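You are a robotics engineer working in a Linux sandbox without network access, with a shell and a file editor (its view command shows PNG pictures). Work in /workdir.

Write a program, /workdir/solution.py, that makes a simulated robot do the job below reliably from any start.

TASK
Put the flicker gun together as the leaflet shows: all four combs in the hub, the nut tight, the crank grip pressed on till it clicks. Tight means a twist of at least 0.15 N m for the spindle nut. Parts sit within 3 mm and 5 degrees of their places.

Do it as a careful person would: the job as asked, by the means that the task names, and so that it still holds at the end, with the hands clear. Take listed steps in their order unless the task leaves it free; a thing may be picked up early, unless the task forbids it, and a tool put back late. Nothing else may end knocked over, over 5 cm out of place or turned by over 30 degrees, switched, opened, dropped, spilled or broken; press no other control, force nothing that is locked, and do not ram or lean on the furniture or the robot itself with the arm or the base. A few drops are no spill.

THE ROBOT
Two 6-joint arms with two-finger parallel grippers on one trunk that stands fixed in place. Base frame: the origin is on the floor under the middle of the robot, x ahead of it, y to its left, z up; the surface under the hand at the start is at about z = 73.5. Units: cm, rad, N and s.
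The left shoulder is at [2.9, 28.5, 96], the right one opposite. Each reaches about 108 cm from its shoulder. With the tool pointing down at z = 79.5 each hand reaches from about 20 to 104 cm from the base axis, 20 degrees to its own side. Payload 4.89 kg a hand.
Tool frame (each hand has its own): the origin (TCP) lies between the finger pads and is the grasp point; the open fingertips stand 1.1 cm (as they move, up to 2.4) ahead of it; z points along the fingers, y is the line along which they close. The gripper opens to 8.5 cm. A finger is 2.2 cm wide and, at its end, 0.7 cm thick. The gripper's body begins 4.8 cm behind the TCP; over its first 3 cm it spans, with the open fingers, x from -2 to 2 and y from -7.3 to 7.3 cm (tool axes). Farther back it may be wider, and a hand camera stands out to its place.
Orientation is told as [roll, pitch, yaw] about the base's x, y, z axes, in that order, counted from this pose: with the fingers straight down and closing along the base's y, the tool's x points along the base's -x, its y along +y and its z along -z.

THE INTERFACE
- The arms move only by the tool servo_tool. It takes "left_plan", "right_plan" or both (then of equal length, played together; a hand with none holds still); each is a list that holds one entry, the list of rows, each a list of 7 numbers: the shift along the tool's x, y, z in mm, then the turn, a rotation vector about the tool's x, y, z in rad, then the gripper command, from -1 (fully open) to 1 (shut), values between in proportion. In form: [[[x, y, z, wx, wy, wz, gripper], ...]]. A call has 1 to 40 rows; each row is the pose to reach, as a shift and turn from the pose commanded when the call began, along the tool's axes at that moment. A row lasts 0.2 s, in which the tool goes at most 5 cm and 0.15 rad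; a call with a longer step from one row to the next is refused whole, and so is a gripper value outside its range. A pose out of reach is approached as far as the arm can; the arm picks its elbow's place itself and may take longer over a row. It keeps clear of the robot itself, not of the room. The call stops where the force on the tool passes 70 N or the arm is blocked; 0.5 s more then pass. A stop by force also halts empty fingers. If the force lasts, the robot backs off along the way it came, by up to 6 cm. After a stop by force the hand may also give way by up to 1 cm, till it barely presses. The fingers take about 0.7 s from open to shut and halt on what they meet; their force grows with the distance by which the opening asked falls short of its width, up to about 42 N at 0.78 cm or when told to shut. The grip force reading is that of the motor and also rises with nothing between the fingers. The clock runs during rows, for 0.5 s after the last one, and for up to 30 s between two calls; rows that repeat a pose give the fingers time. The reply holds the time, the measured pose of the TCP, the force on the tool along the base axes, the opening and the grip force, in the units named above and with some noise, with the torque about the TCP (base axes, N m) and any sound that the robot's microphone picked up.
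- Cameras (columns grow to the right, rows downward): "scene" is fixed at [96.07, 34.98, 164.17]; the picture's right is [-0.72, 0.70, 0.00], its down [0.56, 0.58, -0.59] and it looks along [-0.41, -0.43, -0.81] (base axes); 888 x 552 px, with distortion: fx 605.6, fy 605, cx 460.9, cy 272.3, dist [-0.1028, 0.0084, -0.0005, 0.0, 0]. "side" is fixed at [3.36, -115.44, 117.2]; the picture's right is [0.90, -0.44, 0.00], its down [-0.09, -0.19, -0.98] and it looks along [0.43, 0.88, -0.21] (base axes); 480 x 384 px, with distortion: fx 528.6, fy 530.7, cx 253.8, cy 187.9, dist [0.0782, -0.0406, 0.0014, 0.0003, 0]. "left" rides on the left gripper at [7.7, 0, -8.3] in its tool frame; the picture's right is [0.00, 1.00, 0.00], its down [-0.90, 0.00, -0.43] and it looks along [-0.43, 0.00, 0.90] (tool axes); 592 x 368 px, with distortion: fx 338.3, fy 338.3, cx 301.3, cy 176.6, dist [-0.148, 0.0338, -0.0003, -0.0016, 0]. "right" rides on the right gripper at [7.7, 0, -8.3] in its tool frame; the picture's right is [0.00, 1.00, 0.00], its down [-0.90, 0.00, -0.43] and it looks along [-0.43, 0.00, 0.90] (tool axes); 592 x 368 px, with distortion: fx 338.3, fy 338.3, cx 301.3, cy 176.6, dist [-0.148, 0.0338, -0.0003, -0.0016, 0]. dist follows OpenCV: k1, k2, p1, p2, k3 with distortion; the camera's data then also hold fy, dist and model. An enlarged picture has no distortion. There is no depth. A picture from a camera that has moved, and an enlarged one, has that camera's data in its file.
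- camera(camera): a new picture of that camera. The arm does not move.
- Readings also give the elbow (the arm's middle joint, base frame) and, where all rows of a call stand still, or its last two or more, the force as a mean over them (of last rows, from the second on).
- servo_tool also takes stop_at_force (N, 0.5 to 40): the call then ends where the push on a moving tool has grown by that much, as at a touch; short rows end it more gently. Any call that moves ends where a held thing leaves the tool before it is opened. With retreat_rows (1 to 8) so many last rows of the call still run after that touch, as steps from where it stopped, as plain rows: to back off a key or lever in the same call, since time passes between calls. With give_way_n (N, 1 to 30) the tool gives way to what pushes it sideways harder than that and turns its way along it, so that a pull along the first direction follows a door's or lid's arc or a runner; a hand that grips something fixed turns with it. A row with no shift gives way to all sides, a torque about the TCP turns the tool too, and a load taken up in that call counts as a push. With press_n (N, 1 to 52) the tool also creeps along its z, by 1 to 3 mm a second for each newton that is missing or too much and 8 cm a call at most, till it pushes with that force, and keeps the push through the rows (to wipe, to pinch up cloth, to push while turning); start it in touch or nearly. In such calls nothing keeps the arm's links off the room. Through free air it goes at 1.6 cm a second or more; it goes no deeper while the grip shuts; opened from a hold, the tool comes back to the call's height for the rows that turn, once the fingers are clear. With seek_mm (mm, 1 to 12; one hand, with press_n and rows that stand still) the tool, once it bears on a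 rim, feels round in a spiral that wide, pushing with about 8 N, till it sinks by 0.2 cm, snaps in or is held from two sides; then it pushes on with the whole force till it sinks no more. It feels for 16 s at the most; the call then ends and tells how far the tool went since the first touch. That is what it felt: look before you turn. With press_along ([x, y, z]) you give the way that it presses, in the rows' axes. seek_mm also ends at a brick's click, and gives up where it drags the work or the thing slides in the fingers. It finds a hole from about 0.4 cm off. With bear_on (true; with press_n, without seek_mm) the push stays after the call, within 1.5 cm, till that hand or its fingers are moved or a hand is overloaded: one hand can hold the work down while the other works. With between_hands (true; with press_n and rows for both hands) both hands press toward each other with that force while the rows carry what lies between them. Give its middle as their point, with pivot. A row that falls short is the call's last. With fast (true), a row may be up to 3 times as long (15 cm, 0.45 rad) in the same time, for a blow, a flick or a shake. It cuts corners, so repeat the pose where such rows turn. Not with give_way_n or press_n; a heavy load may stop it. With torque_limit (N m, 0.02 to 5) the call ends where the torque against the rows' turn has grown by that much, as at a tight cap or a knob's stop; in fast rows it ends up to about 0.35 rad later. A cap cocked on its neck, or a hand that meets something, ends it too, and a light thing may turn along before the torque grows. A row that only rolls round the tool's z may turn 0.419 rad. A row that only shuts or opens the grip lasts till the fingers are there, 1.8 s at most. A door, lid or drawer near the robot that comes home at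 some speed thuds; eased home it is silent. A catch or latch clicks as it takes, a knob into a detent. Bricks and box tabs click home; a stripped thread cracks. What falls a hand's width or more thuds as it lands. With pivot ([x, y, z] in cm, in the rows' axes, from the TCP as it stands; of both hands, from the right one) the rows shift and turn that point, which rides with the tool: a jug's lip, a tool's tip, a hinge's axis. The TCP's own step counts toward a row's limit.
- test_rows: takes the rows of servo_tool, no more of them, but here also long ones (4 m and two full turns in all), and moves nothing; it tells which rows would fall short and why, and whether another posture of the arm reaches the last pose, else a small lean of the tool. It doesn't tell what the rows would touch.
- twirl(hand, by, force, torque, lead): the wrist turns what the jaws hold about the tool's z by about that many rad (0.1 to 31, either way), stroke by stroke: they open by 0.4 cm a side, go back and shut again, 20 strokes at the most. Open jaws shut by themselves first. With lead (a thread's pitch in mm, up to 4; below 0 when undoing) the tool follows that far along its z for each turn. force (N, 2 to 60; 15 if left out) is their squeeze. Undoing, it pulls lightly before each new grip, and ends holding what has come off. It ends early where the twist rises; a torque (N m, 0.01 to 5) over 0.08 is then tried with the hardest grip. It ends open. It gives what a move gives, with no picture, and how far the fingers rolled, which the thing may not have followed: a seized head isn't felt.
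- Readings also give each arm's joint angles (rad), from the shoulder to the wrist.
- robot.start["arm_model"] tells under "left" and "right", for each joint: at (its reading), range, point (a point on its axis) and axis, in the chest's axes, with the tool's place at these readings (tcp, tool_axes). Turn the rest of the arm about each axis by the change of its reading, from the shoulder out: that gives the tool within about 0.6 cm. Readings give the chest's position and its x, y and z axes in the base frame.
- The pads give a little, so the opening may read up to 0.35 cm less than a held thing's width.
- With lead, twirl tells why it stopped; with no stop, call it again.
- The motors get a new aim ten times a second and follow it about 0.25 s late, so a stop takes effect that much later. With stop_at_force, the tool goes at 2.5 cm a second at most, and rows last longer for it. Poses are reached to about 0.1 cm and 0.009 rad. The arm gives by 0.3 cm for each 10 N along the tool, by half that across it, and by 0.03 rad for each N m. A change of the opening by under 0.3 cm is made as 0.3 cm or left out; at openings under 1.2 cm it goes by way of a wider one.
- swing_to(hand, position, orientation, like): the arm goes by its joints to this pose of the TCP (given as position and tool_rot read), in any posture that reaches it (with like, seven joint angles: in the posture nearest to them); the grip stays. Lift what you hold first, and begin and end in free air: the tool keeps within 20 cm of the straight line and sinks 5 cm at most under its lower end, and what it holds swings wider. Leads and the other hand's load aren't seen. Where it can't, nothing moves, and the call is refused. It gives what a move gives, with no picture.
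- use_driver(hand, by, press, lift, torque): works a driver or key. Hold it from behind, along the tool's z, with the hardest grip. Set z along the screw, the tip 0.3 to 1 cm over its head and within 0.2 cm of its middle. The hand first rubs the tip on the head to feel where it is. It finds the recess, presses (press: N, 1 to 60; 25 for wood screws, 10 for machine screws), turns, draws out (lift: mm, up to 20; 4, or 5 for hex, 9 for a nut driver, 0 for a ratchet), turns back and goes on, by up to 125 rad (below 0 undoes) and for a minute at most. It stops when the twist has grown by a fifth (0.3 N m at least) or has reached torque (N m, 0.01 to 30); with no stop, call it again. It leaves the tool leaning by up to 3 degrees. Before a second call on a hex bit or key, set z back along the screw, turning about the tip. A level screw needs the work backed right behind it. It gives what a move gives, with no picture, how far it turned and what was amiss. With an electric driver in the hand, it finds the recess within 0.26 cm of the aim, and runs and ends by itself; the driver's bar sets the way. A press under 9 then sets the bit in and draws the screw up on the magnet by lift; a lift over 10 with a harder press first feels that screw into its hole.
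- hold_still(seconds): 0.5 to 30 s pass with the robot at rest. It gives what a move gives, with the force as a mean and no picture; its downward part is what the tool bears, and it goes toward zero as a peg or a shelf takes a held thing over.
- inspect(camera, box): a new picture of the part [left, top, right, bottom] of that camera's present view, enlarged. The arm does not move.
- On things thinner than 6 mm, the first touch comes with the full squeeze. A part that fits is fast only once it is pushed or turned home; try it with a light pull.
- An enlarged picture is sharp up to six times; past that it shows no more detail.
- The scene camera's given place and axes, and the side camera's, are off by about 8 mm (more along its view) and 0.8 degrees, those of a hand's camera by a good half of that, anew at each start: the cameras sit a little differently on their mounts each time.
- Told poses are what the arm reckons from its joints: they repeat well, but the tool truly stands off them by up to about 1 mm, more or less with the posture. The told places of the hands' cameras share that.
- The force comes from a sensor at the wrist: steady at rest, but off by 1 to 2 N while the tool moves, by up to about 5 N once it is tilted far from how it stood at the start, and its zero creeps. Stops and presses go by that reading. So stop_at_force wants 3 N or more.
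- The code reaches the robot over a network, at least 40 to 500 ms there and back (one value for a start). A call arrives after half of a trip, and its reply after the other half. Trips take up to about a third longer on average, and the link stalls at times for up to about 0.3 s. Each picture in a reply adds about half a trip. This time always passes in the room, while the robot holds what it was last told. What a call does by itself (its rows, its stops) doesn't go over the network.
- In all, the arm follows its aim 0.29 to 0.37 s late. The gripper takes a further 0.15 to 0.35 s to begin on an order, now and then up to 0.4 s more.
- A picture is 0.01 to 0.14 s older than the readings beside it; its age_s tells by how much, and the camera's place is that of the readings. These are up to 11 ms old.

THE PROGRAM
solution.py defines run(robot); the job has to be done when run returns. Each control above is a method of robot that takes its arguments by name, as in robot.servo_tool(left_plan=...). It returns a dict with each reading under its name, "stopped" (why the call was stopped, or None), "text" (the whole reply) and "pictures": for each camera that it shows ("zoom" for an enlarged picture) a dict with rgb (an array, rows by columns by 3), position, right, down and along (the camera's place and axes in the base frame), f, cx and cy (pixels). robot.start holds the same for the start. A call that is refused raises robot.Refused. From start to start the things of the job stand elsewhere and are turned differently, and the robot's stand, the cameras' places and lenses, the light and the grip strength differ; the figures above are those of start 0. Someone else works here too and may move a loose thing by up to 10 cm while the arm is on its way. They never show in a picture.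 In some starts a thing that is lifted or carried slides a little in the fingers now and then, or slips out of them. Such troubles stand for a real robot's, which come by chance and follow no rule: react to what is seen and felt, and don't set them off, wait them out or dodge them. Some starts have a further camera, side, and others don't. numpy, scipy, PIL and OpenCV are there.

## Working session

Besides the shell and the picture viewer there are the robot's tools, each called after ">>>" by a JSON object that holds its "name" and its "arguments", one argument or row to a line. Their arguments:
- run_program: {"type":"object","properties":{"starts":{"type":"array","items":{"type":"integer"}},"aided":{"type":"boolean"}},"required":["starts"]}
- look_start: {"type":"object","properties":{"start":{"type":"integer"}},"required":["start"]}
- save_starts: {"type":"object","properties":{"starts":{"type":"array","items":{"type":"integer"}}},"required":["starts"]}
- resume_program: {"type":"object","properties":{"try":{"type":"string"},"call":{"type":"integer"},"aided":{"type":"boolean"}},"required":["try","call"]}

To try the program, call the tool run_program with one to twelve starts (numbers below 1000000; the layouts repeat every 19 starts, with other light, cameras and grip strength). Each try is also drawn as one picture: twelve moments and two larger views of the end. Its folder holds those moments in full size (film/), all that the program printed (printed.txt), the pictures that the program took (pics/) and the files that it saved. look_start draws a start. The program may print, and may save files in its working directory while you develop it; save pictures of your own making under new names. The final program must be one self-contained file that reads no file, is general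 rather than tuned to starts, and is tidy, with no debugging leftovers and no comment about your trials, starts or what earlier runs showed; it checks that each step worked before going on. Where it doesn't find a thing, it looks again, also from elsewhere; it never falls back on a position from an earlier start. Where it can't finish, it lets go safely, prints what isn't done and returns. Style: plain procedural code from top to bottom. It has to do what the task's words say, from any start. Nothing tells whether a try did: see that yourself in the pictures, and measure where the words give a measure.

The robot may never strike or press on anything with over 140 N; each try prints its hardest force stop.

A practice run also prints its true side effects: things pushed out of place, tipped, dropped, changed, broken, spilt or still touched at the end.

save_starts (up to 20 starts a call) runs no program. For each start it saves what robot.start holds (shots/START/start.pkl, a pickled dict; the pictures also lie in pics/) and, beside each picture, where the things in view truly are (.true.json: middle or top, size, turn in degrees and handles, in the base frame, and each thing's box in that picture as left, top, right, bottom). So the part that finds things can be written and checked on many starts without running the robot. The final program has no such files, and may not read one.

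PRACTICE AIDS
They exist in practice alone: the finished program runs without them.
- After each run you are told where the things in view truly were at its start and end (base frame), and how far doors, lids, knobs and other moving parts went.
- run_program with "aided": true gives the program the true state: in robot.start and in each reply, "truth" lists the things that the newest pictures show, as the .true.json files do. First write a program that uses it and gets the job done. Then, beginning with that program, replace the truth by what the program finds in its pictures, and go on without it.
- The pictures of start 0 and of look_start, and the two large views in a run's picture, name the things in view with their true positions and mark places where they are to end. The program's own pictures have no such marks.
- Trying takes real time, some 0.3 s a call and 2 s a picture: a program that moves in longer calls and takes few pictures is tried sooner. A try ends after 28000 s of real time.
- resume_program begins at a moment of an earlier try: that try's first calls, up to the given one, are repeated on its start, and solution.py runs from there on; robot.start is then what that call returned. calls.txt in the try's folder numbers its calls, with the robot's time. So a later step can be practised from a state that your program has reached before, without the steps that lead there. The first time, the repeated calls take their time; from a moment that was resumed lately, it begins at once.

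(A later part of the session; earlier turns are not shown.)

```bash
cd /workdir; cat dev/p4_plan.py
```

```text
# ---------------------------------------------------------------- choosing grasps and viewpoints
# A thing is a dict with its name and pose. The parts fitted so far have their poses in the drum's frame.

# The least and the greatest x and y, in the board's frame, that are free: the table stands in a corner of the room.
ROOM = np.array([[-150, -92], [45, 78]])


def gun_parts():
    fitted = [{"name": part["name"], "pose": state["drum"] @ part["pose"]} for part in state["fitted"]]
    return [{"name": "drum", "pose": state["drum"]}] + fitted


def other_things(thing=None):
    return gun_parts() + [other for other in state["loose"] if other is not thing]


def forget(thing):
    state["loose"] = [other for other in state["loose"] if other is not thing]


def centre_of(thing):
    return apply(thing["pose"], middle(MODELS[thing["name"]]))


def ceiling():
    """A height that clears everything on the table."""
    things = other_things() if "drum" in state else []
    return max([TABLE + 16] + [points_of(thing["name"], thing["pose"])[:, 2].max() + 1.5 for thing in things])


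def past_edge(points):
    """How far the points lie outside the board; negative on it."""
    return (np.abs(apply(inv(state["board"]), points)[..., :2]) - BOARD_OUTLINE[2]).max(-1)


def floor_under(points):
    return state["board"][2, 3] - BOARD_THICKNESS * (past_edge(points) > 0.15)


def wall_gap(points):
    """How far the points are from the bounds of the room round the table."""
    local = apply(inv(state["board"]), points)[:, :2]
    return min((local - ROOM[0]).min(), (ROOM[1] - local).min())


def obstacles(things):
    """Points that fill the things, the board's fittings and the leaflet's place."""
    fittings = MODELS["board"]["edges"][:, :3]
    points = np.vstack([apply(thing["pose"], MODELS[thing["name"]]["edges"][:, :3]) for thing in things]
                       + [apply(state["board"], fittings[fittings[:, 2] > 0.1])])
    points = points[np.argsort(-points[:, 2])]
    tops = points[np.unique(np.round(points[:, :2] / 0.3), axis=0, return_index=True)[1]]
    columns = np.vstack([tops - depth * UP for depth in range(18)])
    leaflet = [[20 + x, y, 1.5 * x] for x in np.arange(0, 19, 1.5) for y in range(-45, 46, 3)]
    return np.vstack([columns[columns[:, 2] > state["board"][2, 3] - 0.5], apply(state["board"], leaflet)])


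def gap(points, hulls):
    return min((points @ planes[:, :3].T + planes[:, 3]).max(1).min(initial=9) for planes in hulls)


def crowding(hand, tool, openings, cloud, least=0.2):
    """How tight it is for the hand at this pose; infinite where it would touch something."""
    corners = apply(tool, np.vstack([piece for opening in openings for piece in gripper_corners(opening)]))
    if (corners[:, 2] - floor_under(corners)).min() < least - 0.05:
        return np.inf
    local = apply(inv(tool), cloud)
    local = local[(np.abs(local - [2, 0, -8]) < [11, 10, 13]).all(1)]
    joints = wrist(hand, tool[:3, 3], tool[:3, 2])[2]
    room = min(*(gap(local, gripper_hulls(opening)) for opening in openings),
               norm(cloud[::4, None] - joints, axis=2).min() - 8.5, wall_gap(corners), wall_gap(joints) - 6.5)
    return np.inf if room < least else 0.8 * max(1 + least - room, 0) ** 2


# For each part: its width between the pads and the opening to take it with. A comb that has fallen over is
# taken by its spine.
WIDTHS = {"hub": (5.0, 6.6), "comb": (0.2, 2.0), "spine": (0.8, 2.0), "roller": (1.8, 3.4), "cover": (3.15, 5.2),
          "crank": (2.7, 4.4), "nut": (2.65, 4.2), "grip": (3.1, 4.7)}
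# For each part: the lowest place on it for a fingertip, the steepest pitch of the hand on it, and the holds,
# best first. A hold is the point (x, z) that the fingers close on and how far their tips pass it.
HOLDS = {"hub": (0, 1.1, [(0, 7.0, 1.1), (0, 7.3, 0.6)]),
         "comb": (0, 0.55, [(2.4, 6.6, 1.3), (2.4, 7.2, 1.2), (3.1, 7.5, 0.9), (3.7, 7.7, 0.7)]),
         "roller": (0, 1.1, [(0, 7.2, 1.2), (0, 6.5, 0.2)]),
         "cover": (0.45, 0.3, [(0, 1.2, 0.65), (0, 1.2, 0.45)]),
         "crank": (0.1, 0.4, [(0, 0.9, 0.6), (1.8, 0.7, 0.4), (0, 1.2, 0.3)]),
         "nut": (0.1, 1.1, [(0, 1.1, 0.65), (0, 1.1, 0.4), (0, 1.2, 0.25)]),
         "grip": (0, 1.1, [(0, 3.7, 1.1), (0, 3.7, 0.75), (0, 3.8, 0.4)])}


@lru_cache(None)
def holds_on(name):
    """Tool poses in the part's frame, closing along its y, that leave the part itself clear; and their costs."""
    (width, opening), (lowest, steepest, holds) = WIDTHS[name], HOLDS[name]
    poses, costs = [], []
    for rank, (x, z, depth) in enumerate(holds):
        for pitch in 0.09 * np.arange(-(steepest // 0.09), steepest // 0.09 + 1):
            for yaw in (0, PI) if name in ("comb", "crank") else (0,):
                pose = pointing([x, 0, z], yaw, pitch) @ shift(0, 0, depth - fingertip(width))
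                body = apply(inv(pose), MODELS[name]["edges"][:, :3])
                if (apply(pose, gripper_corners(width)[0])[:, 2].min() > lowest
                        and gap(body, gripper_hulls(opening)) > 0.25):
                    poses.append(pose)
                    costs.append(0.5 * rank + (3.0 if name == "comb" and yaw else 0))
    return np.array(poses), np.array(costs)


def spine_holds():
    """Tool poses that pinch a comb's spine from one side, with a corner of a fingertip on the fin; and their costs.

    The comb's lean in the fingers shows best with the camera over its top end.
    """
    choices = [(side, pitch, z, yaw) for side in (1, -1) for pitch in np.arange(0.65, 1.1, 0.07)
               for z in (4.5, 6.0) for yaw in (0, PI)]
    poses = [shift(0, side * (0.03 + 1.12 * np.cos(pitch)), z) @ turn(-side * pitch, 0, 0)
             @ pointing([0, 0, fingertip(0.8)], yaw + PI / 2) for side, pitch, z, yaw in choices]
    return np.array(poses), np.array([0.3 * pose[2, 3] + 2 * (pose[2, 0] < 0) for pose in poses])


def grasps_on(thing):
    """Which of the widths applies, the tool poses in the thing's frame, and their costs."""
    name, upward = thing["name"], thing["pose"][2, :3]
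    if name == "comb" and abs(upward[1]) > 0.7:
        return "spine", *spine_holds()
    poses, costs = holds_on(name)
    if name in ("comb", "crank"):
        return name, poses, costs
    angles = np.arctan2(upward[1], upward[0]) + np.arange(24) * PI / 12
    if name == "cover":
        angles = (np.arange(8) + 0.5) * PI / 4
    return name, np.concatenate([turn(0, 0, angle) @ poses for angle in angles]), np.tile(costs, len(angles))


def nearer_hand(point):
    return min(SIDE, key=lambda hand: norm(point - state[hand]["shoulder"]))


def fingertips(tools, opening):
    """The two fingertips of a hand at each of these poses, as columns."""
    return (tools @ np.transpose([[0, side * opening / 2, fingertip(opening), 1] for side in (1, -1)]))[..., :3, :]


def plan(thing, cloud, goals, approach, square_on=False):
    """The easiest way to move the thing to one of the goals, coming down on it from approach above; or None."""
    kind, grasps, costs = grasps_on(thing)
    width, opening = WIDTHS[kind]
    picks, puts = thing["pose"] @ grasps, np.array(goals)[:, None] @ grasps
    slope = np.abs(picks[:, 2, 1])
    costs = costs + np.where(slope > 0.72, np.inf, 8 * slope ** 2 * (tilt_of(thing["pose"]) > 0.6))
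    for point in state["blocked"]:
        costs = costs + 2 * np.exp(-((fingertips(picks, opening) - point[:, None]) ** 2).sum(1)).sum(1)
    if square_on:
        costs = np.where(grasps[:, 2, 2] < -0.9999, costs, np.inf)
    favourite, best, least = nearer_hand(centre_of(thing)), None, np.inf
    for hand in sorted(SIDE, key=lambda side: side != favourite):
        totals = (costs + 0.6 * (hand != favourite) + strain(hand, shift(0, 0, 2) @ picks)
                  + strain(hand, shift(0, 0, approach) @ puts))
        at_pick, weighed = {}, 0
        for index in np.argsort(totals, axis=None):
            goal, grasp = np.unravel_index(index, totals.shape)
            if totals[goal, grasp] >= least or weighed > 600:
                break
            if grasp not in at_pick:
                at_pick[grasp] = crowding(hand, picks[grasp], (width, opening), cloud)
            total = totals[goal, grasp] + at_pick[grasp]
            if total < least:
                weighed += 1
                total += 0.5 * crowding(hand, puts[goal, grasp], (width, width + 1.1), cloud)
            if total < least:
                least = total
                best = {"cost": total, "hand": hand, "kind": kind, "grasp": grasps[grasp], "pose": thing["pose"],
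                        "goal": goals[goal]}
    return best


def plan_either_end(thing, goals, approach, square_on=False):
    name, poses, cloud = thing["name"], [thing["pose"]], obstacles(other_things(thing))
    if name in ("hub", "comb", "roller") and "seat" not in thing:
        poses.append(thing["pose"] @ turned_about([0, 0, middle(MODELS[name])[2]], PI, 0, 0))
    plans = [plan({"name": name, "pose": pose}, cloud, goals, approach, square_on) for pose in poses]
    return min(filter(None, plans), key=lambda found: found["cost"], default=None)


def free_place():
    """A clear, level place on the table or the board that both hands reach well."""
    grid = np.mgrid[42:70, -35:36, 0:1].reshape(3, -1).T
    room = cKDTree(obstacles(other_things())[:, :2]).query(grid[:, :2])[0]
    scores = np.minimum(room, 14) + 3 * np.minimum(np.abs(past_edge(grid)), 5) - 0.1 * norm(grid - [54, 0, 0], axis=1)
    return grid[scores.argmax()]


def viewpoints(hand, points, distance, slants, things):
    """Tool poses, well apart, from which the camera has a clear view of the points; others after each survey."""
    centre, cloud, chosen = points.mean(0), obstacles(things), []
    hulls = behind({"blockers": []}, things)["blockers"]
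    choices = [(yaw, slant, far) for yaw in np.arange(16) * PI / 8 for slant in (0.15, 0.3, 0.45, 0.6, 0.75, 0.9)
               for far in (1, 1.25, 1.6)]
    tools = np.array([viewpoint(centre, distance * far, yaw, slant) for yaw, slant, far in choices])
    yaw, slant, far = np.transpose(choices)
    effort = (strain(hand, tools) + 3 * (far - 1) + np.where(tools[:, 2, 3] < TABLE + 12.5, np.inf, 0)
              + 0.1 * np.abs(wrist_roll(hand, tools) - wrist_roll(hand, tool_pose(hand)))
              + 0.4 * (state["surveys"] > 1) * np.cos(yaw + 2.4 * state["surveys"]))
    for wanted in slants:
        costs = effort + 8 * (slant - wanted) ** 2
        for tool in chosen:
            apart = Rotation.from_matrix((inv(tool) @ tools)[:, :3, :3]).magnitude()
            costs = costs + 2 * np.maximum(1.6 - apart, 0) ** 2
        best, least = None, np.inf
        for index in np.argsort(costs):
            if costs[index] >= least:
                break
            cost = costs[index] + crowding(hand, tools[index], (FULL_OPENING,), cloud, 2.0)
            if cost < least:
                cost += 6 * hidden(points[::len(points) // 30 + 1], (tools[index] @ CAMERA)[:3, 3], hulls).mean()
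            if cost < least:
                best, least = tools[index], cost
        if best is not None:
            chosen.append(best)
    return chosen
```

```bash
cd /workdir; cat dev/p5_see.py
```

```text
# ---------------------------------------------------------------- finding things

# The order of the leaflet.
STEPS = ["hub", "comb", "comb", "comb", "comb", "roller", "cover", "crank", "nut", "grip"]
# Heights above its seat at which a part first meets something on its way down.
ENTRIES = {"hub": (13.2, 12.0), "comb": (8.4,), "roller": (9.7,), "cover": (4.6, 3.4, 1.1), "crank": (2.9, 1.7),
           "nut": (1.1,), "grip": (1.2,)}
# What sets each part off from the table and the board: weights of log red, green and blue, the least width
# with which it shows, and the height of its middle. The parts are looked for in this order.
LOOKS = {"cover": ((-1, 0.4, 1), 14, 1), "hub": ((-1, 2, -1), 5, 4), "grip": ((1, -2, 1), 3, 2),
         "roller": ((1.5, -0.5, -1), 2, 3), "nut": ((-0.6, 1.9, -1), 2, 1.5), "comb": ((-1, 0, 1), 2.5, 3.5),
         "crank": ((-1, 0, 1), 2.5, 1.5)}
# The support from close by above which a part is taken to be seen, loose and on the gun.
SURE = {"cover": 0.72, "hub": 0.55, "grip": 0.55, "roller": 0.62, "nut": 0.55, "comb": 0.47, "crank": 0.5}
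SURE_ON_GUN = {"cover": 0.74, "hub": 0.45, "grip": 0.5, "roller": 0.5, "nut": 0.55, "comb": 0.42, "crank": 0.38}
# The ways in which each part can rest, upright first, as turns about its x and y.
RESTS = {"hub": [(0, 0), (0, PI / 2)], "comb": [(0, 0.044), (PI / 2, 0.075), (0, -PI / 2)],
         "roller": [(0, 0), (0, PI / 2)], "cover": [(0, 0)], "crank": [(0, 0)],
         "nut": [(0, 0), (0, 0.75), (0, PI / 2), (0, PI)], "grip": [(0, 0), (0, 1.5), (0, PI)]}
# The ways in which a part can lean on something.
LEANS = {"comb": [(PI / 2, -1.15), (PI / 2, -0.6), (PI / 2, 1.1), (0.7, 0), (-0.7, 0)], "roller": [(0, 0.8)]}


def next_name():
    return STEPS[len(state["fitted"])]


def fitted(name):
    return [part["pose"] for part in state["fitted"] if part["name"] == name]


def seats_for(name):
    """Every pose in the drum's frame that the next part of this name may take in the gun."""
    quarters = [turn(0, 0, k * PI / 2) for k in range(4)]
    spins = [turn(0, 0, k * PI / 12) for k in range(24)]
    if name == "hub":
        return [shift(0, 0, 0.3) @ quarter for quarter in quarters]
    if name == "comb":
        slots = [fitted("hub")[0] @ quarter @ shift(SLOT_RADIUS, 0, 0) for quarter in quarters]
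        return [slot for slot in slots if all(norm(slot[:3, 3] - comb[:3, 3]) > 1 for comb in fitted("comb"))]
    if name == "roller":
        return [shift(*ROLLER_PIN, 0.3) @ spin for spin in spins]
    if name == "cover":
        return [shift(0, 0, 8.9)]
    if name == "crank":
        return [shift(0, 0, 10.6)]
    if name == "nut":
        return [shift(0, 0, 12.4) @ spin for spin in spins]
    return [fitted("crank")[0] @ shift(*CRANK_PIN, 1.0) @ spin for spin in spins]


def distinct_seats(name):
    """The seats that a picture can tell apart."""
    return seats_for(name)[:4 if name == "comb" else 1]


def hub_twist():
    """How far the hub stands turned within its play on the spindle."""
    return wrap(heading(fitted("hub")[0]), PI / 2)


def gun_model():
    return joined(MODELS["drum"], *[moved(MODELS[part["name"]], part["pose"]) for part in state["fitted"]])


def match_gun(guesses, views, span, leeway, keep):
    """The drum's pose and its support, be the next part on the gun or not."""
    name = next_name()
    models = [gun_model(), joined(gun_model(), moved(MODELS[name], seats_for(name)[0]))]
    return max((match(model, guesses, views, span, leeway, keep) for model in models), key=lambda found: found[1])


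def resting(name, rest, place, yaw):
    """The pose of a part that rests on the table or the board with its middle over this place."""
    pose = (shift(*place[:2], 0) @ turn(0, 0, yaw) @ turn(0, rest[1], 0) @ turn(rest[0], 0, 0)
            @ shift(*-middle(MODELS[name])))
    points = points_of(name, pose)
    return shift(0, 0, (floor_under(points) - points[:, 2]).max()) @ pose


def resting_guesses(name, place):
    guesses = []
    for rest in RESTS[name] + LEANS.get(name, []):
        count = {"hub": 6, "roller": 1, "nut": 1, "grip": 1}.get(name, 24) if rest[1] in (0, PI) else 24
        guesses += [resting(name, rest, place, k * PI / 12) for k in range(count)]
    return guesses


def scan():
    """Wide views that cover the table, from other places at each survey."""
    sway, views = (0, 1, -1, 0.5, -0.5)[state["surveys"] % 5], []
    state["surveys"] += 1
    columns, middle_y = [(40, 0.2), (63, 0.35), (86, 0.6)], state["board"][1, 3] if "drum" in state else 0
    for hand, y, stations in (("right", -47, columns), ("right", -2, columns[::-1]), ("left", 42, columns)):
        use(hand)
        set_opening(hand, FULL_OPENING)
        for x, slant in stations:
            point = np.array([x - 3 * abs(sway), middle_y + y + 6 * sway, TABLE + 2])
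            travel(hand, viewpoint(point + [7, 0, 0], 46, 0.25 * sway, slant))
            views.append(look(hand, point + box(-14, 14, -29, 29, 0, 0)))
    return views


def tone_of(view, weights):
    return np.log(cv2.GaussianBlur(view["rgb"].astype(np.float32), (0, 0), 1.2) + 6) @ np.float32(weights)


def find_board(views):
    """The board lies where a rectangle of its size is greyer inside than outside."""
    grid, total = np.mgrid[20:125:0.5, -85:85:0.5, TABLE + 1:TABLE + 2][..., 0].transpose(1, 2, 0), 0
    for view in views:
        pixels, tone = project(view, grid).astype(np.float32), tone_of(view, (-1, 0, 1))
        total += cv2.remap(np.dstack([tone, np.ones_like(tone)]), pixels[..., 0], pixels[..., 1], cv2.INTER_LINEAR)
    tone, found = total[..., 0] / (total[..., 1] + 1e-3), []
    for yaw in np.arange(-0.3, 0.31, 0.03):
        around = apply(turn(0, 0, -yaw), np.mgrid[-35:35.1:0.5, -55:55.1:0.5, 0:1][..., 0].transpose(1, 2, 0))
        outside = (np.abs(around[..., :2]) - BOARD_OUTLINE[2]).max(-1)
        inner, outer = np.abs(outside + 1.5) < 1.2, np.abs(outside - 1.5) < 1.2
        contrast = cv2.filter2D(tone, -1, inner / inner.sum() - outer / outer.sum())
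        found.append((contrast.max(), shift(*grid.reshape(-1, 3)[contrast.argmax()]) @ turn(0, 0, yaw)))
    contrast, board = max(found, key=lambda entry: entry[0])
    if contrast < 0.08:
        raise Trouble("the work board isn't seen")
    return board


def find_gun(views):
    """Look for the gun round the place where it was last seen, at first round the middle of the board."""
    last = state.get("drum", state["board"])
    views = [view for view in views if (np.abs(project(view, last[:3, 3]) / view["size"] - 0.5) < 0.55).all()]
    guesses = [last @ turn(0, 0, yaw) for yaw in np.linspace(-0.6, 0.6, 13)]
    drum, quality = match_gun(guesses, views, (11, 11, 0), LEVEL * [1, 1, 1, 1, 1, 0.1], 4)
    if quality < 0.25:
        raise Trouble("the drum isn't seen")
    state["drum"] = drum


def views_of(hand, points, margin, slants, things):
    """Pictures of the points from a viewpoint at each of these slants."""
    use(hand)
    set_opening(hand, FULL_OPENING)
    views = []
    for tool in viewpoints(hand, points, 26, slants, things):
        travel(hand, tool)
        views.append(look(hand, points, margin))
    return views


def views_of_gun(hand, slants):
    """Pictures of the gun's top that also show the seats of the next part."""
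    name = next_name()
    gun, seats = gun_model()["edges"][::5, :3], np.vstack([points_of(name, seat) for seat in distinct_seats(name)])
    gun, seats = gun[gun[:, 2] > 8], seats[seats[:, 2] > 8.3]
    points = apply(state["drum"], np.vstack([gun, np.resize(seats, (max(len(gun), len(seats)), 3))]))
    views = views_of(hand, points, 2.2, slants, other_things())
    if not views:
        raise Trouble(f"the {hand} camera can't be brought to look at the gun")
    return views


def calibrate(hand):
    """Find how the camera sits on the hand, and the drum's pose, from views all round the drum."""
    model, drum, mount = MODELS["drum"], state["drum"], CAMERA
    views = views_of_gun(hand, (0.75, 0.3, 0.3, 0.15))
    seen = [match(model, [drum], [view], (2.5, 2.5, 0), np.array([0.01, 0.01, 0.1, 1, 1, 1]))[0] for view in views]
    for reach in (3, 3, 3, 3, 2):
        rows, offsets, weights = [], [], []
        for view, own in zip(views, seen):
            points, slopes, found, weight = edge_equations(model, own, view, reach)
            camera = view["tool"] @ mount
            change = view["camera"] @ inv(camera) @ drum @ inv(own)
            offsets.append(found - (slopes * (apply(change, points) - points)).sum(1))
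            rows.append(np.c_[np.cross(points - drum[:3, 3], slopes), slopes,
                              -np.cross(points - camera[:3, 3], slopes) @ camera[:3, :3], -slopes @ camera[:3, :3]])
            weights.append(weight)
        rows, offsets, weights = np.vstack(rows), np.concatenate(offsets), np.concatenate(weights)
        stiffness = 1 / np.r_[LEVEL, FREE] ** 2
        step = robust_solution(rows, offsets, weights, max(reach, np.abs(offsets).mean() * 5), stiffness, np.zeros(12))
        drum = nudged(drum, step[:6], drum[:3, 3])
        mount = mount @ shift(*step[9:]) @ turn(*step[6:9])
    if min(support(model, drum, {**view, "camera": view["tool"] @ mount}) for view in views) < 0.4:
        raise Trouble(f"the {hand} camera's views of the drum don't agree")
    state[hand]["mount"] = mount
    state.update(drum=drum, looked_with=hand)


def inspect_gun(hand):
    """Measure afresh, as this hand sees them, the drum's pose and how the parts sit in their play; gives the views."""
    views = views_of_gun(hand, (0.35, 0.6))
    guesses = [state["drum"] @ turn(0, 0, yaw) for yaw in (0, -0.1, 0.1)]
    drum, quality = match_gun(guesses, views, (1.5, 1.5, 0), LEVEL, 2)
    if quality < 0.35:
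        raise Trouble("the drum isn't where it was seen")
    state.update(drum=drum, looked_with=hand)
    for index, part in enumerate(state["fitted"]):
        others = gun_parts()
        del others[index + 1]
        pose, quality = measure_part(part["name"], part["pose"], views, others)
        if quality > SURE[part["name"]]:
            part["pose"] = seated(pose, part["pose"])
    return views


def seated(pose, seat):
    """The measured pose, made level and put at the seat's height."""
    return shift(pose[0, 3], pose[1, 3], seat[2, 3]) @ turn(0, 0, heading(pose))


def measure_part(name, seat, views, others, highest=0.0):
    """The pose in the drum's frame of a part on its seat or up to highest above it, and its support in the views."""
    sunk = [{**other, "pose": shift(0, 0, -0.15) @ other["pose"]} for other in others]
    model, views = COMB_RIM if name == "comb" else MODELS[name], [behind(view, sunk) for view in views]
    views = [view for view in views if visible_edges(model, state["drum"] @ seat, view)[3].sum() > 100] or views
    guesses = [shift(0, 0, height) @ seat for height in np.arange(0, highest + 0.1, 0.3)]
    guesses += [turn(0, 0, twist) @ seat for twist in (-0.12, -0.06, 0.06, 0.12) if name in ("hub", "comb")]
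    leeway, found = np.array([0.02, 0.02, 0.05, 0.05, 0.05, 0.05]), []
    for guess in guesses:
        pose = refine(model, state["drum"] @ guess, views, leeway)
        found.append((inv(state["drum"]) @ pose, mean_support(model, pose, views) - 0.05 * (guess[2, 3] > seat[2, 3])))
    return max(found, key=lambda entry: entry[1])


def find_on_gun(name, views):
    """If the part shows on or above a seat, note it as a loose thing with that seat, and give it."""
    found = [(*measure_part(name, seat, views, gun_parts(), ENTRIES[name][0]), seat) for seat in distinct_seats(name)]
    pose, quality, seat = max(found, key=lambda entry: entry[1])
    if quality < SURE_ON_GUN[name]:
        return None
    state["loose"].append({"name": name, "pose": state["drum"] @ pose, "seat": seat})
    return state["loose"][-1]


def silhouette(view, points):
    """A mask of the picture that is set inside the points' outline."""
    mask = np.zeros(view["rgb"].shape[:2], np.uint8)
    in_front = apply(inv(view["camera"]), points)[:, 2] > 1
    if in_front.any():
        cv2.fillConvexPoly(mask, cv2.convexHull(project(view, points[in_front]).astype(np.int32)), 1)
    return mask


def unexplored(view):
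    """Masks of the board's and of the table's top in the picture, less the fingers and the things that are known."""
    covered = [apply(view["tool"], piece * [1.4, 1, 1] + [0, 0, 0.5]) for piece in gripper_corners(FULL_OPENING)[:6]]
    covered += [apply(state["board"], box(*bounds, 0, height)) for *bounds, height in FITTINGS]
    for thing in other_things():
        points = points_of(thing["name"], thing["pose"])
        covered.append(np.vstack([points, at_height(points[:, :2], TABLE + 0.5)]))
    free = cv2.dilate(np.max([silhouette(view, points) for points in covered], 0), np.ones((7, 7))) == 0
    board, table = (silhouette(view, apply(state["board"], top.reshape(3, -1).T)) > 0
                    for top in (np.mgrid[-18:19:3, -45:46:3, 0:1], np.mgrid[-44:23:3, -75:76:3, -0.9:0]))
    return free & board, free & table & ~board


def blobs(view, contrast, size):
    """The strength and the middle pixel of the five clearest patches of about this size."""
    response, found = cv2.GaussianBlur(np.maximum(contrast, -0.05), (0, 0), 0.3 * size), []
    while len(found) < 5 and response.max() > 0.03:
        labels = cv2.connectedComponents(np.uint8(response > 0.5 * response.max()))[1]
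        blob = labels == labels.flat[response.argmax()]
        found.append((response.max(), np.argwhere(blob).mean(0)[::-1]))
        response[cv2.dilate(np.uint8(blob), np.ones((int(size) + 5,) * 2)) > 0] = 0
    return found


def sightings(name, views):
    """Places where something of the part's colour and size shows, the likeliest first."""
    (weights, width, height), found, places = LOOKS[name], [], []
    for hand in SIDE:
        own = [(view, tone_of(view, weights), unexplored(view)) for view in views if view["hand"] == hand]
        grounds = [np.median(np.concatenate([tone[masks[k]] for _, tone, masks in own] + [[0]])) for k in (0, 1)]
        for view, tone, masks in own:
            contrast = sum(mask * (tone - np.float32(ground)) for mask, ground in zip(masks, grounds))
            if name != "cover":
                contrast -= cv2.medianBlur(np.uint8(np.clip(128 + 100 * contrast, 0, 255)), 121) / np.float32(100) - 1.28
            size = width * view["f"] * -view["camera"][2, 2] / (view["camera"][2, 3] - TABLE)
            found += [(strength, point_at(view, pixel, TABLE + height)) for strength, pixel in blobs(view, contrast, size)]
    for _, place in sorted(found, key=lambda entry: -entry[0]):
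        if all(norm(place - other) > 3 for other in places):
            places.append(place)
    return places


def search(name, guesses, views, span):
    """Match the guesses, then try tipped and spun versions of the best one for as long as that helps."""
    model = MODELS[name]
    pose, quality = match(model, guesses, views, (span, span, 1.0))
    twists = [(0.2, 0, 0), (-0.2, 0, 0), (0, 0.2, 0), (0, -0.2, 0), (0, 0, 0)]
    twists += [(0, 0, k * PI / 12) for k in range(1, 6) if name == "hub"]
    for _ in range(3):
        guesses = [pose @ turned_about(middle(model), *twist) for twist in twists]
        other, better = match(model, guesses, views, (0.6, 0.6, 0.6), keep=len(twists))
        gain = better - quality
        if gain > 0:
            pose, quality = other, better
        if gain < 0.02:
            break
    return pose, quality


def close_views(hand, thing, margin):
    others = other_things(thing)
    views = views_of(hand, points_of(thing["name"], thing["pose"]), margin, (0.6, 0.5), others)
    return [behind(view, others + [{"name": "board", "pose": state["board"]}]) for view in views]


def examine(name, guesses, span):
    """Look from close by, and note the part as a loose thing if it is within span of one of the guesses."""
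    thing = {"name": name, "pose": guesses[0]}
    views = close_views(nearer_hand(centre_of(thing)), thing, span + 1)
    thing["pose"], quality = search(name, guesses, views, span)
    points = points_of(name, thing["pose"])
    apart = all(norm(centre_of(thing) - centre_of(other)) > 2.5 for other in other_things())
    if quality > SURE[name] and apart and -0.7 < (points[:, 2] - floor_under(points)).min() < 2.5:
        state["loose"].append(thing)


def missing(name):
    return STEPS.count(name) - sum(thing["name"] == name for thing in other_things())


def find_loose(name, views):
    """Look for the parts of this name that aren't known: combs in their holders first, then wherever the colour shows."""
    for x, y in HOLDERS:
        if name == "comb" and missing(name):
            examine(name, [state["board"] @ shift(x, y, 0) @ turn(0, 0, -PI / 2) @ turn(0, RESTS[name][0][1], 0)], 1.0)
    if missing(name):
        for place in sightings(name, views)[:4 + missing(name)]:
            if missing(name):
                examine(name, resting_guesses(name, place), 4.0)


def survey(name):
    """Find the gun and all the parts that are still to go on; the next of them, of this name, may be on it already."""
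    views = scan()
    state["loose"] = []
    if "drum" not in state:
        state["board"] = find_board(views)
    find_gun(views)
    for hand in SIDE:
        if state[hand]["mount"] is CAMERA:
            calibrate(hand)
    find_on_gun(name, inspect_gun(state["looked_with"]))
    views = [{**view, "camera": view["tool"] @ state[view["hand"]]["mount"]} for view in views]
    state["board"][2, 3] = state["drum"][2, 3]
    state["board"] = match(MODELS["board"], [state["board"]], views, (0, 0, 0), LEVEL * [1, 1, 0.3, 1, 1, 0.003])[0]
    for part in LOOKS:
        find_loose(part, views)
```

```bash
cd /workdir; cat dev/p6_job.py; cat dev/dbg.py
```

```text
# ---------------------------------------------------------------- taking and fitting parts

# A part that stops within this height of its seat has passed everything that it could catch on.
HOME = {"hub": 3.0, "comb": 3.0, "roller": 3.0, "cover": 0.55, "crank": 1.0, "nut": 0.9, "grip": 0.7}
# How far a comb moves sideways before it takes the hub along, and the angle by which the hub may stand turned.
SLOT_PLAY, MAX_TWIST = 0.08, 0.055
ATTEMPTS = 12


def check_width(hand):
    held, width = state[hand]["held"], reading(hand, "width")
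    if abs(width - held["width"]) > min(0.4, 0.6 * held["width"]):
        raise Trouble(f"the fingers read {width} cm, so they don't hold the {held['name']} properly")


def take(thing, choice):
    """Look at the thing with the chosen hand and shut the fingers on it."""
    name, hand, kind, grasp = thing["name"], choice["hand"], choice["kind"], choice["grasp"]
    model, (width, opening) = MODELS[name], WIDTHS[kind]
    views = close_views(hand, thing, 1.5)
    pose, quality = match(model, [choice["pose"]], views, (0.6, 0.6, 0.3), FREE * [0.3, 0.3, 0.3, 1, 1, 1])
    if quality < SURE[name] - 0.1:
        raise Trouble(f"the {name} is no longer where it was seen")
    set_opening(hand, opening)
    travel(hand, shift(0, 0, 5) @ pose @ grasp)
    view = behind(look(hand, points_of(name, pose), 0.8), other_things(thing))
    if match(model, [pose], [view], (0, 0, 0), TIGHT)[1] < 0.35:
        raise Trouble(f"the {name} is no longer where it was seen")
    pose = refine(model, pose, views + [view], FREE, (6, 4, 3))
    goal = pose @ grasp
    if not move(hand, shift(0, 0, 2.4) @ goal, 1.0, stop_at_force=8):
        settle(hand, shift(0, 0, 2.4) @ goal, within=0.06)
    depth = tool_pose(hand)[2, 3] - goal[2, 3]
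    touched = lower(hand, depth + 0.3 * (kind == "spine"), (depth,), 5)
    if touched and tool_pose(hand)[2, 3] - goal[2, 3] > 0.35:
        state["blocked"] += list(fingertips(goal, opening).T)
        rise(hand, 4)
        raise Trouble(f"a finger met something beside the {name}")
    if touched and kind != "spine":
        rise(hand, 0.1)
    set_opening(hand, 0)
    in_hand = inv(tool_pose(hand)) @ pose
    off_middle = apply(in_hand @ grasp, [0, 0, 1.5])[1]
    state[hand]["held"] = {"name": name, "kind": kind, "width": width, "pose": shift(0, -off_middle, 0) @ in_hand}
    forget(thing)
    check_width(hand)


def held_pose(hand):
    return tool_pose(hand) @ state[hand]["held"]["pose"]


def lift(hand):
    state[hand]["held"]["from"] = held_pose(hand)
    if rise(hand, 2.5, 0.4, stop_at_force=15):
        del state[hand]["held"]["from"]
        raise Trouble(f"the {state[hand]['held']['name']} doesn't come free")
    check_width(hand)


def release(hand):
    set_opening(hand, max(reading(hand, "width"), state[hand]["held"]["width"]) + 1.1)
    state[hand]["held"] = None
    start = tool_pose(hand)
    backed_off = [start @ shift(0, 0, -distance) for distance in (0.3, 0.8, 1.5)]
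    follow(hand, backed_off + [shift(0, 0, height) @ backed_off[-1] for height in (1, 2, 3)])


def spun_in_hand(model, pose, views, spin):
    """The pose in the pinch's frame, corrected across the pads and, if it can spin there, about the part's axis."""
    leeway, steps = np.array([0.002, 0.002, spin, 0.005, 0.03, 0.005]), range(-6, 7) if spin > 0.01 else [0]
    guesses = [shift(0, y, 0) @ pose @ turn(0, 0, 0.04 * k) for y in (-0.1, 0, 0.1) for k in steps]
    return max((refine(model, guess, views, leeway, (5, 3)) for guess in guesses),
               key=lambda spun: mean_support(model, spun, views) - 2 * heading(inv(pose) @ spun) ** 2)


def seen_in_hand(held, views):
    """The held part's pose in the tool frame, allowing that it has slid or swung between the pads; and its support."""
    model, kind, axis = MODELS[held["name"]], held["kind"], held["pose"][:3, 2]
    across = unit(np.cross([0, 1, 0], axis))
    pinch = frame([0, 0, fingertip(held["width"]) - 1], np.c_[across, np.cross(axis, across), axis])
    views = [{**view, "camera": inv(view["tool"] @ pinch) @ view["camera"],
              "blockers": moved_hulls(view["blockers"], inv(view["tool"] @ pinch))} for view in views]
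    spin, swing = 0.1 if kind in ("hub", "spine", "cover", "crank") else 0.002, 0.02 if kind == "nut" else 0.05
    pose = spun_in_hand(model, inv(pinch) @ held["pose"], views, spin)
    model, found = {"comb": SPINE_ENDS, "spine": COMB_RIM}.get(kind, model), []
    for slide in np.arange(-0.2, 2.5, 0.2):
        leeway = np.array([0.005, swing, spin, 0.1 if kind == "spine" else 0.007 + 0.03 * abs(slide), 0.02, 0.2])
        for angle in np.linspace(-0.21, 0.21, 15):
            slid = refine(model, shift(0, 0, -slide) @ turn(0, angle, 0) @ pose, views, leeway, (5, 3), np.zeros(3))
            score = mean_support(model, slid, views) - 0.03 * abs(slide) - (0.1 * angle / swing) ** 2
            found.append((score + (0.5 * mean_support(SPINE_FOOT, slid, views) if kind == "comb" else 0), slid, leeway))
    _, pose, leeway = max(found, key=lambda entry: entry[0])
    pose = refine(model, pose, views, leeway, (3, 3), np.zeros(3))
    quality = mean_support(model, pose, views)
    if kind != "comb":
        leeway = np.array([0.005, swing, spin, 0.1, 0.1, 0.2])
        other, better = match(model, [pose, inv(pinch) @ held["pose"]], views, (0.6, 0.2, 0.9), leeway)
        if better > quality + 0.03:
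            pose, quality = other, better
    return pinch @ pose, quality


def carry(hand, goal):
    """Bring the held part over the goal and see, against two backgrounds, how it sits in the hand."""
    held, views = state[hand]["held"], []
    height = ceiling() - points_of(held["name"], goal)[:, 2].min()
    shown = box(-0.4, 0.4, -0.4, 0.4, -0.8, 8.4) if held["name"] == "comb" else MODELS[held["name"]]["edges"][::5, :3]
    for offset in ((-1.5, 1.5 * SIDE[hand], height), (0, 0, height)):
        travel(hand, shift(*offset) @ goal @ inv(held["pose"]))
        check_width(hand)
        views.append(look(hand, apply(held_pose(hand), shown), 0.8))
    pose, quality = seen_in_hand(held, views)
    if quality > 0.25:
        held["pose"] = pose


def check_seat(hand, seat):
    """Look at the seat past the held part, and correct the drum's pose by what shows there."""
    model, name = gun_model(), state[hand]["held"]["name"]
    view = look(hand, apply(state["drum"] @ seat, [0, 0, ENTRIES[name][-1]]), 4.0)
    view = behind(view, [{"name": name, "pose": view["tool"] @ state[hand]["held"]["pose"]}])
    if visible_edges(model, state["drum"], view)[3].sum() > 200:
        leeway = np.array([1e-5, 1e-5, 0.002, 0.1, 0.1, 0.003])
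        drum, quality = match(model, [state["drum"]], [view], (0.3, 0.3, 0), leeway)
        if quality < 0.3:
            raise Trouble("the gun is no longer where it was seen")
        state["drum"] = drum


def sink(hand, goal, entries, home):
    """Lower the held part until it is home or sinks no more, and give its height over the goal."""
    while True:
        before = held_pose(hand)[2, 3] - goal[2, 3]
        if not lower(hand, before + 2.0, [before - entry for entry in (*entries, 0)], 6):
            raise Trouble(f"the {state[hand]['held']['name']} meets nothing where it should come to rest")
        height = held_pose(hand)[2, 3] - goal[2, 3]
        if height < min(home, 1.0) or before - height < 0.12:
            return height


def insert(hand, goal, entries, home, tries):
    """Slide the held part down to the goal; where it catches, lift it and try a little aside. Says if it got there."""
    in_hand, height = state[hand]["held"]["pose"], entries[0] + 0.6
    rings = [(0, 0)] + [(0.085 * ring, k * PI / (3 * ring)) for ring in (1, 2) for k in range(6 * ring)]
    if move(hand, shift(0, 0, height) @ goal @ inv(in_hand), 0.5, stop_at_force=8):
        return False
    for count, (radius, angle) in enumerate(rings[:tries]):
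        aim = shift(radius * np.cos(angle), radius * np.sin(angle), height) @ goal @ turn(0, 0, 0.03 * (0, 1, -1)[count % 3])
        settle(hand, aim @ inv(in_hand), in_hand[:3, 3])
        height = sink(hand, goal, entries, home)
        if height < home:
            return True
        height += 0.3
        rise(hand, 0.3)
    return False


def set_down(hand, goal):
    """Stand or lay the held part at this pose, and let go once it is borne."""
    carry(hand, goal)
    if not insert(hand, goal, (1.8, 0.3) if state[hand]["held"]["width"] < 0.5 else (0.3,), 0.8, 7):
        lower(hand, 20, (0.3,), 4)
    release(hand)


def put_on(hand, seat):
    """Carry the held part over its seat, given in the drum's frame, and slide it on."""
    name = state[hand]["held"]["name"]
    for tries in (7, 7, 19):
        carry(hand, state["drum"] @ seat)
        check_seat(hand, seat)
        if insert(hand, state["drum"] @ seat, ENTRIES[name], HOME[name], tries):
            return
        if rise(hand, max(ceiling() - held_pose(hand)[2, 3], 0), 0.5, stop_at_force=12):
            del state[hand]["held"]["from"]
            break
    raise Trouble(f"the {name} catches on its way to its seat")


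def square_up(hand):
    """Turn the hub back to the middle of its play by the comb that is held in it, and leave the comb straight."""
    comb, in_hand = held_pose(hand), state[hand]["held"]["pose"]
    straight = comb @ turn(0, 0, -wrap(heading(inv(state["drum"]) @ comb), PI / 2))
    aside = apply(inv(straight), state["drum"][:3, 3])[1]
    for past in (-np.sign(hub_twist()) * SLOT_PLAY, 0):
        settle(hand, straight @ shift(0, aside + past, 0) @ inv(in_hand), in_hand[:3, 3])


def screw_on(hand):
    state[hand]["grip"] = None
    for _ in range(5):
        stopped = call("twirl", hand=hand, by=12, force=20, lead=1.0, torque=0.25)["stopped"]
        if stopped:
            break
    if "torque" not in str(stopped):
        raise Trouble(f"the nut doesn't come tight: {stopped or 'it turns on and on'}")
    state["tight"] = True


def press_on(hand):
    for force in (15, 30, 42, 52):
        if not state["clicked"]:
            follow(hand, [tool_pose(hand)] * 8, press_n=force, press_along=(-tool_pose(hand)[2, :3]).tolist())
    if not state["clicked"]:
        raise Trouble("the grip doesn't click on")


def choose(thing):
    """How to take the part and where to: to a seat if a grasp allows that, otherwise to a better resting place."""
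    name = thing["name"]
    seats = [state["drum"] @ seat for seat in ([thing["seat"]] if "seat" in thing else seats_for(name))]
    choice = plan_either_end(thing, seats, ENTRIES[name][0] + 0.5, name == "nut")
    if choice:
        return {**choice, "seat": inv(state["drum"]) @ choice["goal"]}
    place = free_place()
    for rest in [] if "seat" in thing else RESTS[name]:
        choice = plan_either_end(thing, [resting(name, rest, place, k * PI / 12) for k in range(24)], 5)
        if choice:
            return choice
    raise Trouble(f"no grasp on the {name} is within reach")


def place_part(thing):
    """Take the part to its seat, by way of a resting place if need be, and make it fast."""
    name = thing["name"]
    for _ in range(3):
        choice = choose(thing)
        hand = choice["hand"]
        if state["looked_with"] != hand:
            inspect_gun(hand)
        take(thing, choice)
        if "seat" in choice:
            break
        lift(hand)
        set_down(hand, choice["goal"])
        thing = {"name": name, "pose": choice["goal"]}
        state["loose"].append(thing)
    else:
        raise Trouble(f"no grasp on the {name} lets it be put on")
    if "seat" not in thing or sink(hand, state["drum"] @ choice["seat"], ENTRIES[name], HOME[name]) > HOME[name]:
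        state.update(clicked=False, tight=False)
        lift(hand)
        put_on(hand, choice["seat"])
        del state[hand]["held"]["from"]
    if name == "comb" and abs(hub_twist()) > 0.7 * MAX_TWIST:
        square_up(hand)
    if name == "nut":
        screw_on(hand)
    if name == "grip":
        press_on(hand)
    release(hand)


def is_done(thing):
    """Whether the part is seen to be down on its seat, and was made fast if it has to be."""
    if "seat" not in thing:
        return False
    off = inv(state["drum"] @ thing["seat"]) @ thing["pose"]
    fast = {"nut": state["tight"], "grip": state["clicked"]}.get(thing["name"], True)
    return fast and abs(off[2, 3]) < 0.25 and tilt_of(off) < 0.12


def install(name):
    """Put the next part of this name on the gun, and see that it is on."""
    things = [thing for thing in state["loose"] if thing["name"] == name]
    if not things:
        raise Trouble(f"the {name} isn't seen")
    thing = max(things, key=lambda thing: ("seat" in thing, thing["pose"][0, 3]))
    for _ in range(3):
        if is_done(thing) and (name != "comb" or abs(hub_twist()) < MAX_TWIST):
            break
        place_part(thing)
        thing = find_on_gun(name, inspect_gun(state["looked_with"]))
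        if thing is None:
            raise Trouble(f"the {name} isn't seen on the gun")
    if not is_done(thing):
        raise Trouble(f"the {name} isn't seen to be down on its seat")
    forget(thing)
    state["fitted"].append({"name": name, "pose": seated(inv(state["drum"]) @ thing["pose"], thing["seat"])})


def let_go(hand):
    """Empty the hand: what it has lifted goes back to where it came from, or else down on what is beneath it."""
    held = state[hand]["held"]
    if not held:
        return
    call("hold_still", seconds=1.0)
    if state[hand]["grip"] == 1 and reading(hand, "width") > 0.08:
        if "from" in held:
            set_down(hand, held.pop("from"))
            return
        lower(hand, reading(hand, "position")[2] - TABLE, (0,), 4)
    release(hand)


def assemble(name):
    """Install the part; after any trouble, empty the hands, look at everything afresh and try again."""
    state["blocked"] = []
    for attempt in range(ATTEMPTS):
        try:
            if attempt or not state["fitted"]:
                for hand in SIDE:
                    let_go(hand)
                survey(name)
            install(name)
            return True
        except Trouble as trouble:
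            print(f"While fitting the {name}: {trouble}.")
    return False


def withdraw(hand):
    for _ in range(3):
        try:
            let_go(hand)
            park(hand)
            return
        except Trouble as trouble:
            print(f"While clearing the {hand} hand: {trouble}.")


def begin(robot):
    state.clear()
    state.update(robot=robot, reply=robot.start, loose=[], fitted=[], surveys=0, clicked=False, tight=False)
    for hand in SIDE:
        state[hand] = {"grip": -1.0, "held": None, "mount": CAMERA, "lens": robot.camera(camera=hand)["pictures"][hand],
                       "shoulder": np.array([6.0, 42.0 * SIDE[hand], 96.0])}


def run(robot):
    begin(robot)
    for name in STEPS:
        if not assemble(name):
            break
    for hand in SIDE:
        withdraw(hand)
    left_over = STEPS[len(state["fitted"]):]
    print("Not fitted: " + ", ".join(left_over) + "." if left_over else "The flicker gun is put together.")


import pickle, time, json, sys, traceback
DBG = {'n': 0, 't0': time.time(), 'tag': 'x', 'calls': 0}
NAMES = {'slotted hub':'hub','spring comb':'comb','flick roller':'roller','side cover':'cover','crank':'crank','spindle nut':'nut','crank grip':'grip','gun drum':'drum','flicker gun work board':'board'}
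def fmt(T):
    return '[%.2f %.2f %.2f] lean %.1f %.1f head %.1f' % (*T[:3, 3], *np.degrees(lean_of(T[:3, 2]))[:2], np.degrees(heading(T)))
def log(*a):
    with open('log.txt', 'a') as f: print('[%.0f|%.0f|c%d]' % (state['reply']['t'], time.time()-DBG['t0'], DBG['calls']), *a, file=f)
def true_things(reply=None):
    t = (reply or state['reply']).get('truth') or []
    return t['things'] if isinstance(t, dict) else t
def tr(name, near=None):
    ts = [(t['centre'], t['yaw'], t['tilt']) for t in true_things() if NAMES.get(t['name']) == name]
    return ts if near is None else sorted(ts, key=lambda t: norm(np.array(t[0]) - near))[:1]
def wrapped(f):
    name = f.__name__[2:]; inner = globals()[name]
    globals()[name] = lambda *a, **k: f(inner, *a, **k)
class Spy:
    def __init__(self, robot): self.robot = robot; self.Refused = robot.Refused; self.start = robot.start
    def __getattr__(self, control):
        def f(**k):
            DBG['calls'] += 1; r = getattr(self.robot, control)(**k)
            extra = [l for l in r['text'].split('\n') if not l.startswith(('left', 'right', 'chest', 't:'))]
            if control not in ('inspect', 'camera') and extra and not (len(extra) == 1 and 'changed by as much' in extra[0]): log('   >', control, [l[:200] for l in extra], k.get('press_n', ''))
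            return r
        return f
_init = Trouble.__init__
def _trouble(self, text): _init(self, text); log('TROUBLE', text, '<', '<'.join(f.name for f in traceback.extract_stack()[-2:-12:-1] if not f.name.startswith(('w_', '<'))))
Trouble.__init__ = _trouble
def callers(): return [f.name for f in traceback.extract_stack()[::-1] if not f.name.startswith(('w_', '<', 'callers'))]
@wrapped
def w_look(inner, hand, *a, **k):
    v = inner(hand, *a, **k); DBG['n'] += 1
    caller = [c for c in callers() if c not in ('views_of', 'views_of_gun', 'close_views')][0]
    v['id'] = 'v%03d_%s_%s' % (DBG['n'], DBG['tag'], caller)
    keep = {k: x for k, x in v.items() if k not in ('gx', 'gy', 'maps')}
    keep.update(truth=true_things(), mount=state[hand]['mount'], held=state[hand]['held'], drum=state.get('drum'), board=state.get('board'), fitted=state['fitted'], loose=state['loose'], width=float(reading(hand, 'width')))
    pickle.dump(keep, open(v['id'] + '.pkl', 'wb'))
    return v
def draw(model, pose, views, suffix=''):
    for v in views:
        im = np.ascontiguousarray(v['rgb'][:, :, ::-1])
        for x, y in visible_edges(model, pose, v)[1]: cv2.circle(im, (int(x*16), int(y*16)), 11, (0, 255, 0), -1, cv2.LINE_AA, 4)
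        cv2.imwrite(v['id'] + suffix + '.jpg', im)
@wrapped
def w_match(inner, model, guesses, views, *a, **k):
    pose, q = inner(model, guesses, views, *a, **k); cs = callers(); caller = cs[cs[0] == 'match_gun']
    if views and caller in ('check_seat', 'take', 'inspect_gun', 'find_gun', 'survey'):
        log('  ', caller, next((n for n, m in MODELS.items() if m is model), 'gun'), 'q %.2f' % q, 'change', fmt(inv(guesses[len(guesses)//2 if caller == 'find_gun' else 0]) @ pose), views[-1]['id'][:4])
        draw(model, pose, views)
    return pose, q
@wrapped
def w_search(inner, name, guesses, views, span):
    pose, q = inner(name, guesses, views, span); c = apply(pose, middle(MODELS[name])); draw(MODELS[name], pose, views)
    log('   search', name, 'q %.2f' % q, 'at', apply(guesses[0], middle(MODELS[name])).round(1), 'centre', c.round(2), 'tilt %.0f' % np.degrees(tilt_of(pose)), 'true', tr(name, c), views[-1]['id'][:4] if views else None); return pose, q
@wrapped
def w_choose(inner, thing):
    t = time.process_time(); r = inner(thing)
    def d(T): return 'tilt %.0f str %.1f roll %.2f' % (np.degrees(np.arccos(min(1, -T[2,2]))), wrist(r['hand'], T[:3,3], T[:3,2])[0], wrist_roll(r['hand'], T))
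    log('   plan', 'direct' if 'seat' in r else 'RELAY ' + fmt(r['goal']), r['hand'], r['kind'], 'cost %.1f' % r['cost'], 'grasp', fmt(r['grasp'] @ DOWN), '| pick', d(r['pose'] @ r['grasp']), '| put', d(r['goal'] @ r['grasp']), 'cpu %.1f' % (time.process_time()-t)); return r
@wrapped
def w_lower(inner, hand, depth, slow, force):
    r = inner(hand, depth, slow, force); held = state[hand]['held']
    where = fmt(held_pose(hand) @ inv(DBG['goal']) @ shift(*DBG['goal'][:3, 3]) - shift(*DBG['goal'][:3, 3]) + np.eye(4)) if held and 'goal' in DBG else reading(hand, 'position')
    log('   lower', bool(r), where, 'F', reading(hand, 'ft_force'), 'w', reading(hand, 'width')); return r
@wrapped
def w_sink(inner, hand, goal, *a, **k):
    DBG['goal'] = goal; return inner(hand, goal, *a, **k)
@wrapped
def w_seen_in_hand(inner, held, views):
    t = time.process_time(); pose, q = inner(held, views); model = MODELS[held['name']]; c = apply(views[-1]['tool'] @ pose, middle(model))
    for v in views: draw(model, v['tool'] @ pose, [v])
    log('   hold q %.2f' % q, fmt(inv(held['pose']) @ pose), 'w', reading(views[0]['hand'], 'width'), 'believed', c.round(2), tr(held['name'], c), views[-1]['id'][:4], 'cpu %.0f' % (time.process_time()-t)); return pose, q
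@wrapped
def w_measure_part(inner, name, seat, views, others, *a):
    pose, q = inner(name, seat, views, others, *a)
    if a and (q > 0.3 or name != 'comb'): draw(MODELS[name], state['drum'] @ pose, [behind(v, others) for v in views], '_part')
    if (a and (q > 0.3 or name != 'comb')) or (not a and name == 'hub'): log('   measured' if a else '     again', name, 'q %.2f' % q, fmt(inv(seat) @ pose), tr(name, apply(state['drum'] @ pose, middle(MODELS[name]))) if a else '')
    return pose, q
@wrapped
def w_square_up(inner, hand):
    log('> square_up  ', 'twist %.1f' % np.degrees(hub_twist()))
    inner(hand)
@wrapped
def w_calibrate(inner, hand):
    inner(hand); m = inv(CAMERA) @ state[hand]['mount']; log('calibrated', hand, m[:3,3].round(2), np.degrees(rotvec(m)).round(2), 'drum', fmt(state['drum']), tr('drum'))
@wrapped
def w_survey(inner, name):
    DBG['tag'] = 'survey'; inner(name); DBG['tag'] = name; save_state()
    log('surveyed', 'board', fmt(state['board']), 'missing', [n for n in LOOKS if missing(n)])
@wrapped
def w_assemble(inner, name):
    DBG['tag'] = name; save_state(); log('==', name); return inner(name)
def save_state():
    keep = {k: v for k, v in state.items() if k not in ('robot', 'reply')}
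    pickle.dump(keep, open('state_c%d.pkl' % DBG['calls'], 'wb'))
@wrapped
def w_run(inner, robot):
    try: inner(Spy(robot))
    except Exception: log('CRASH', traceback.format_exc()); print(traceback.format_exc()[-500:])
    log('end', len(state['fitted']))
```

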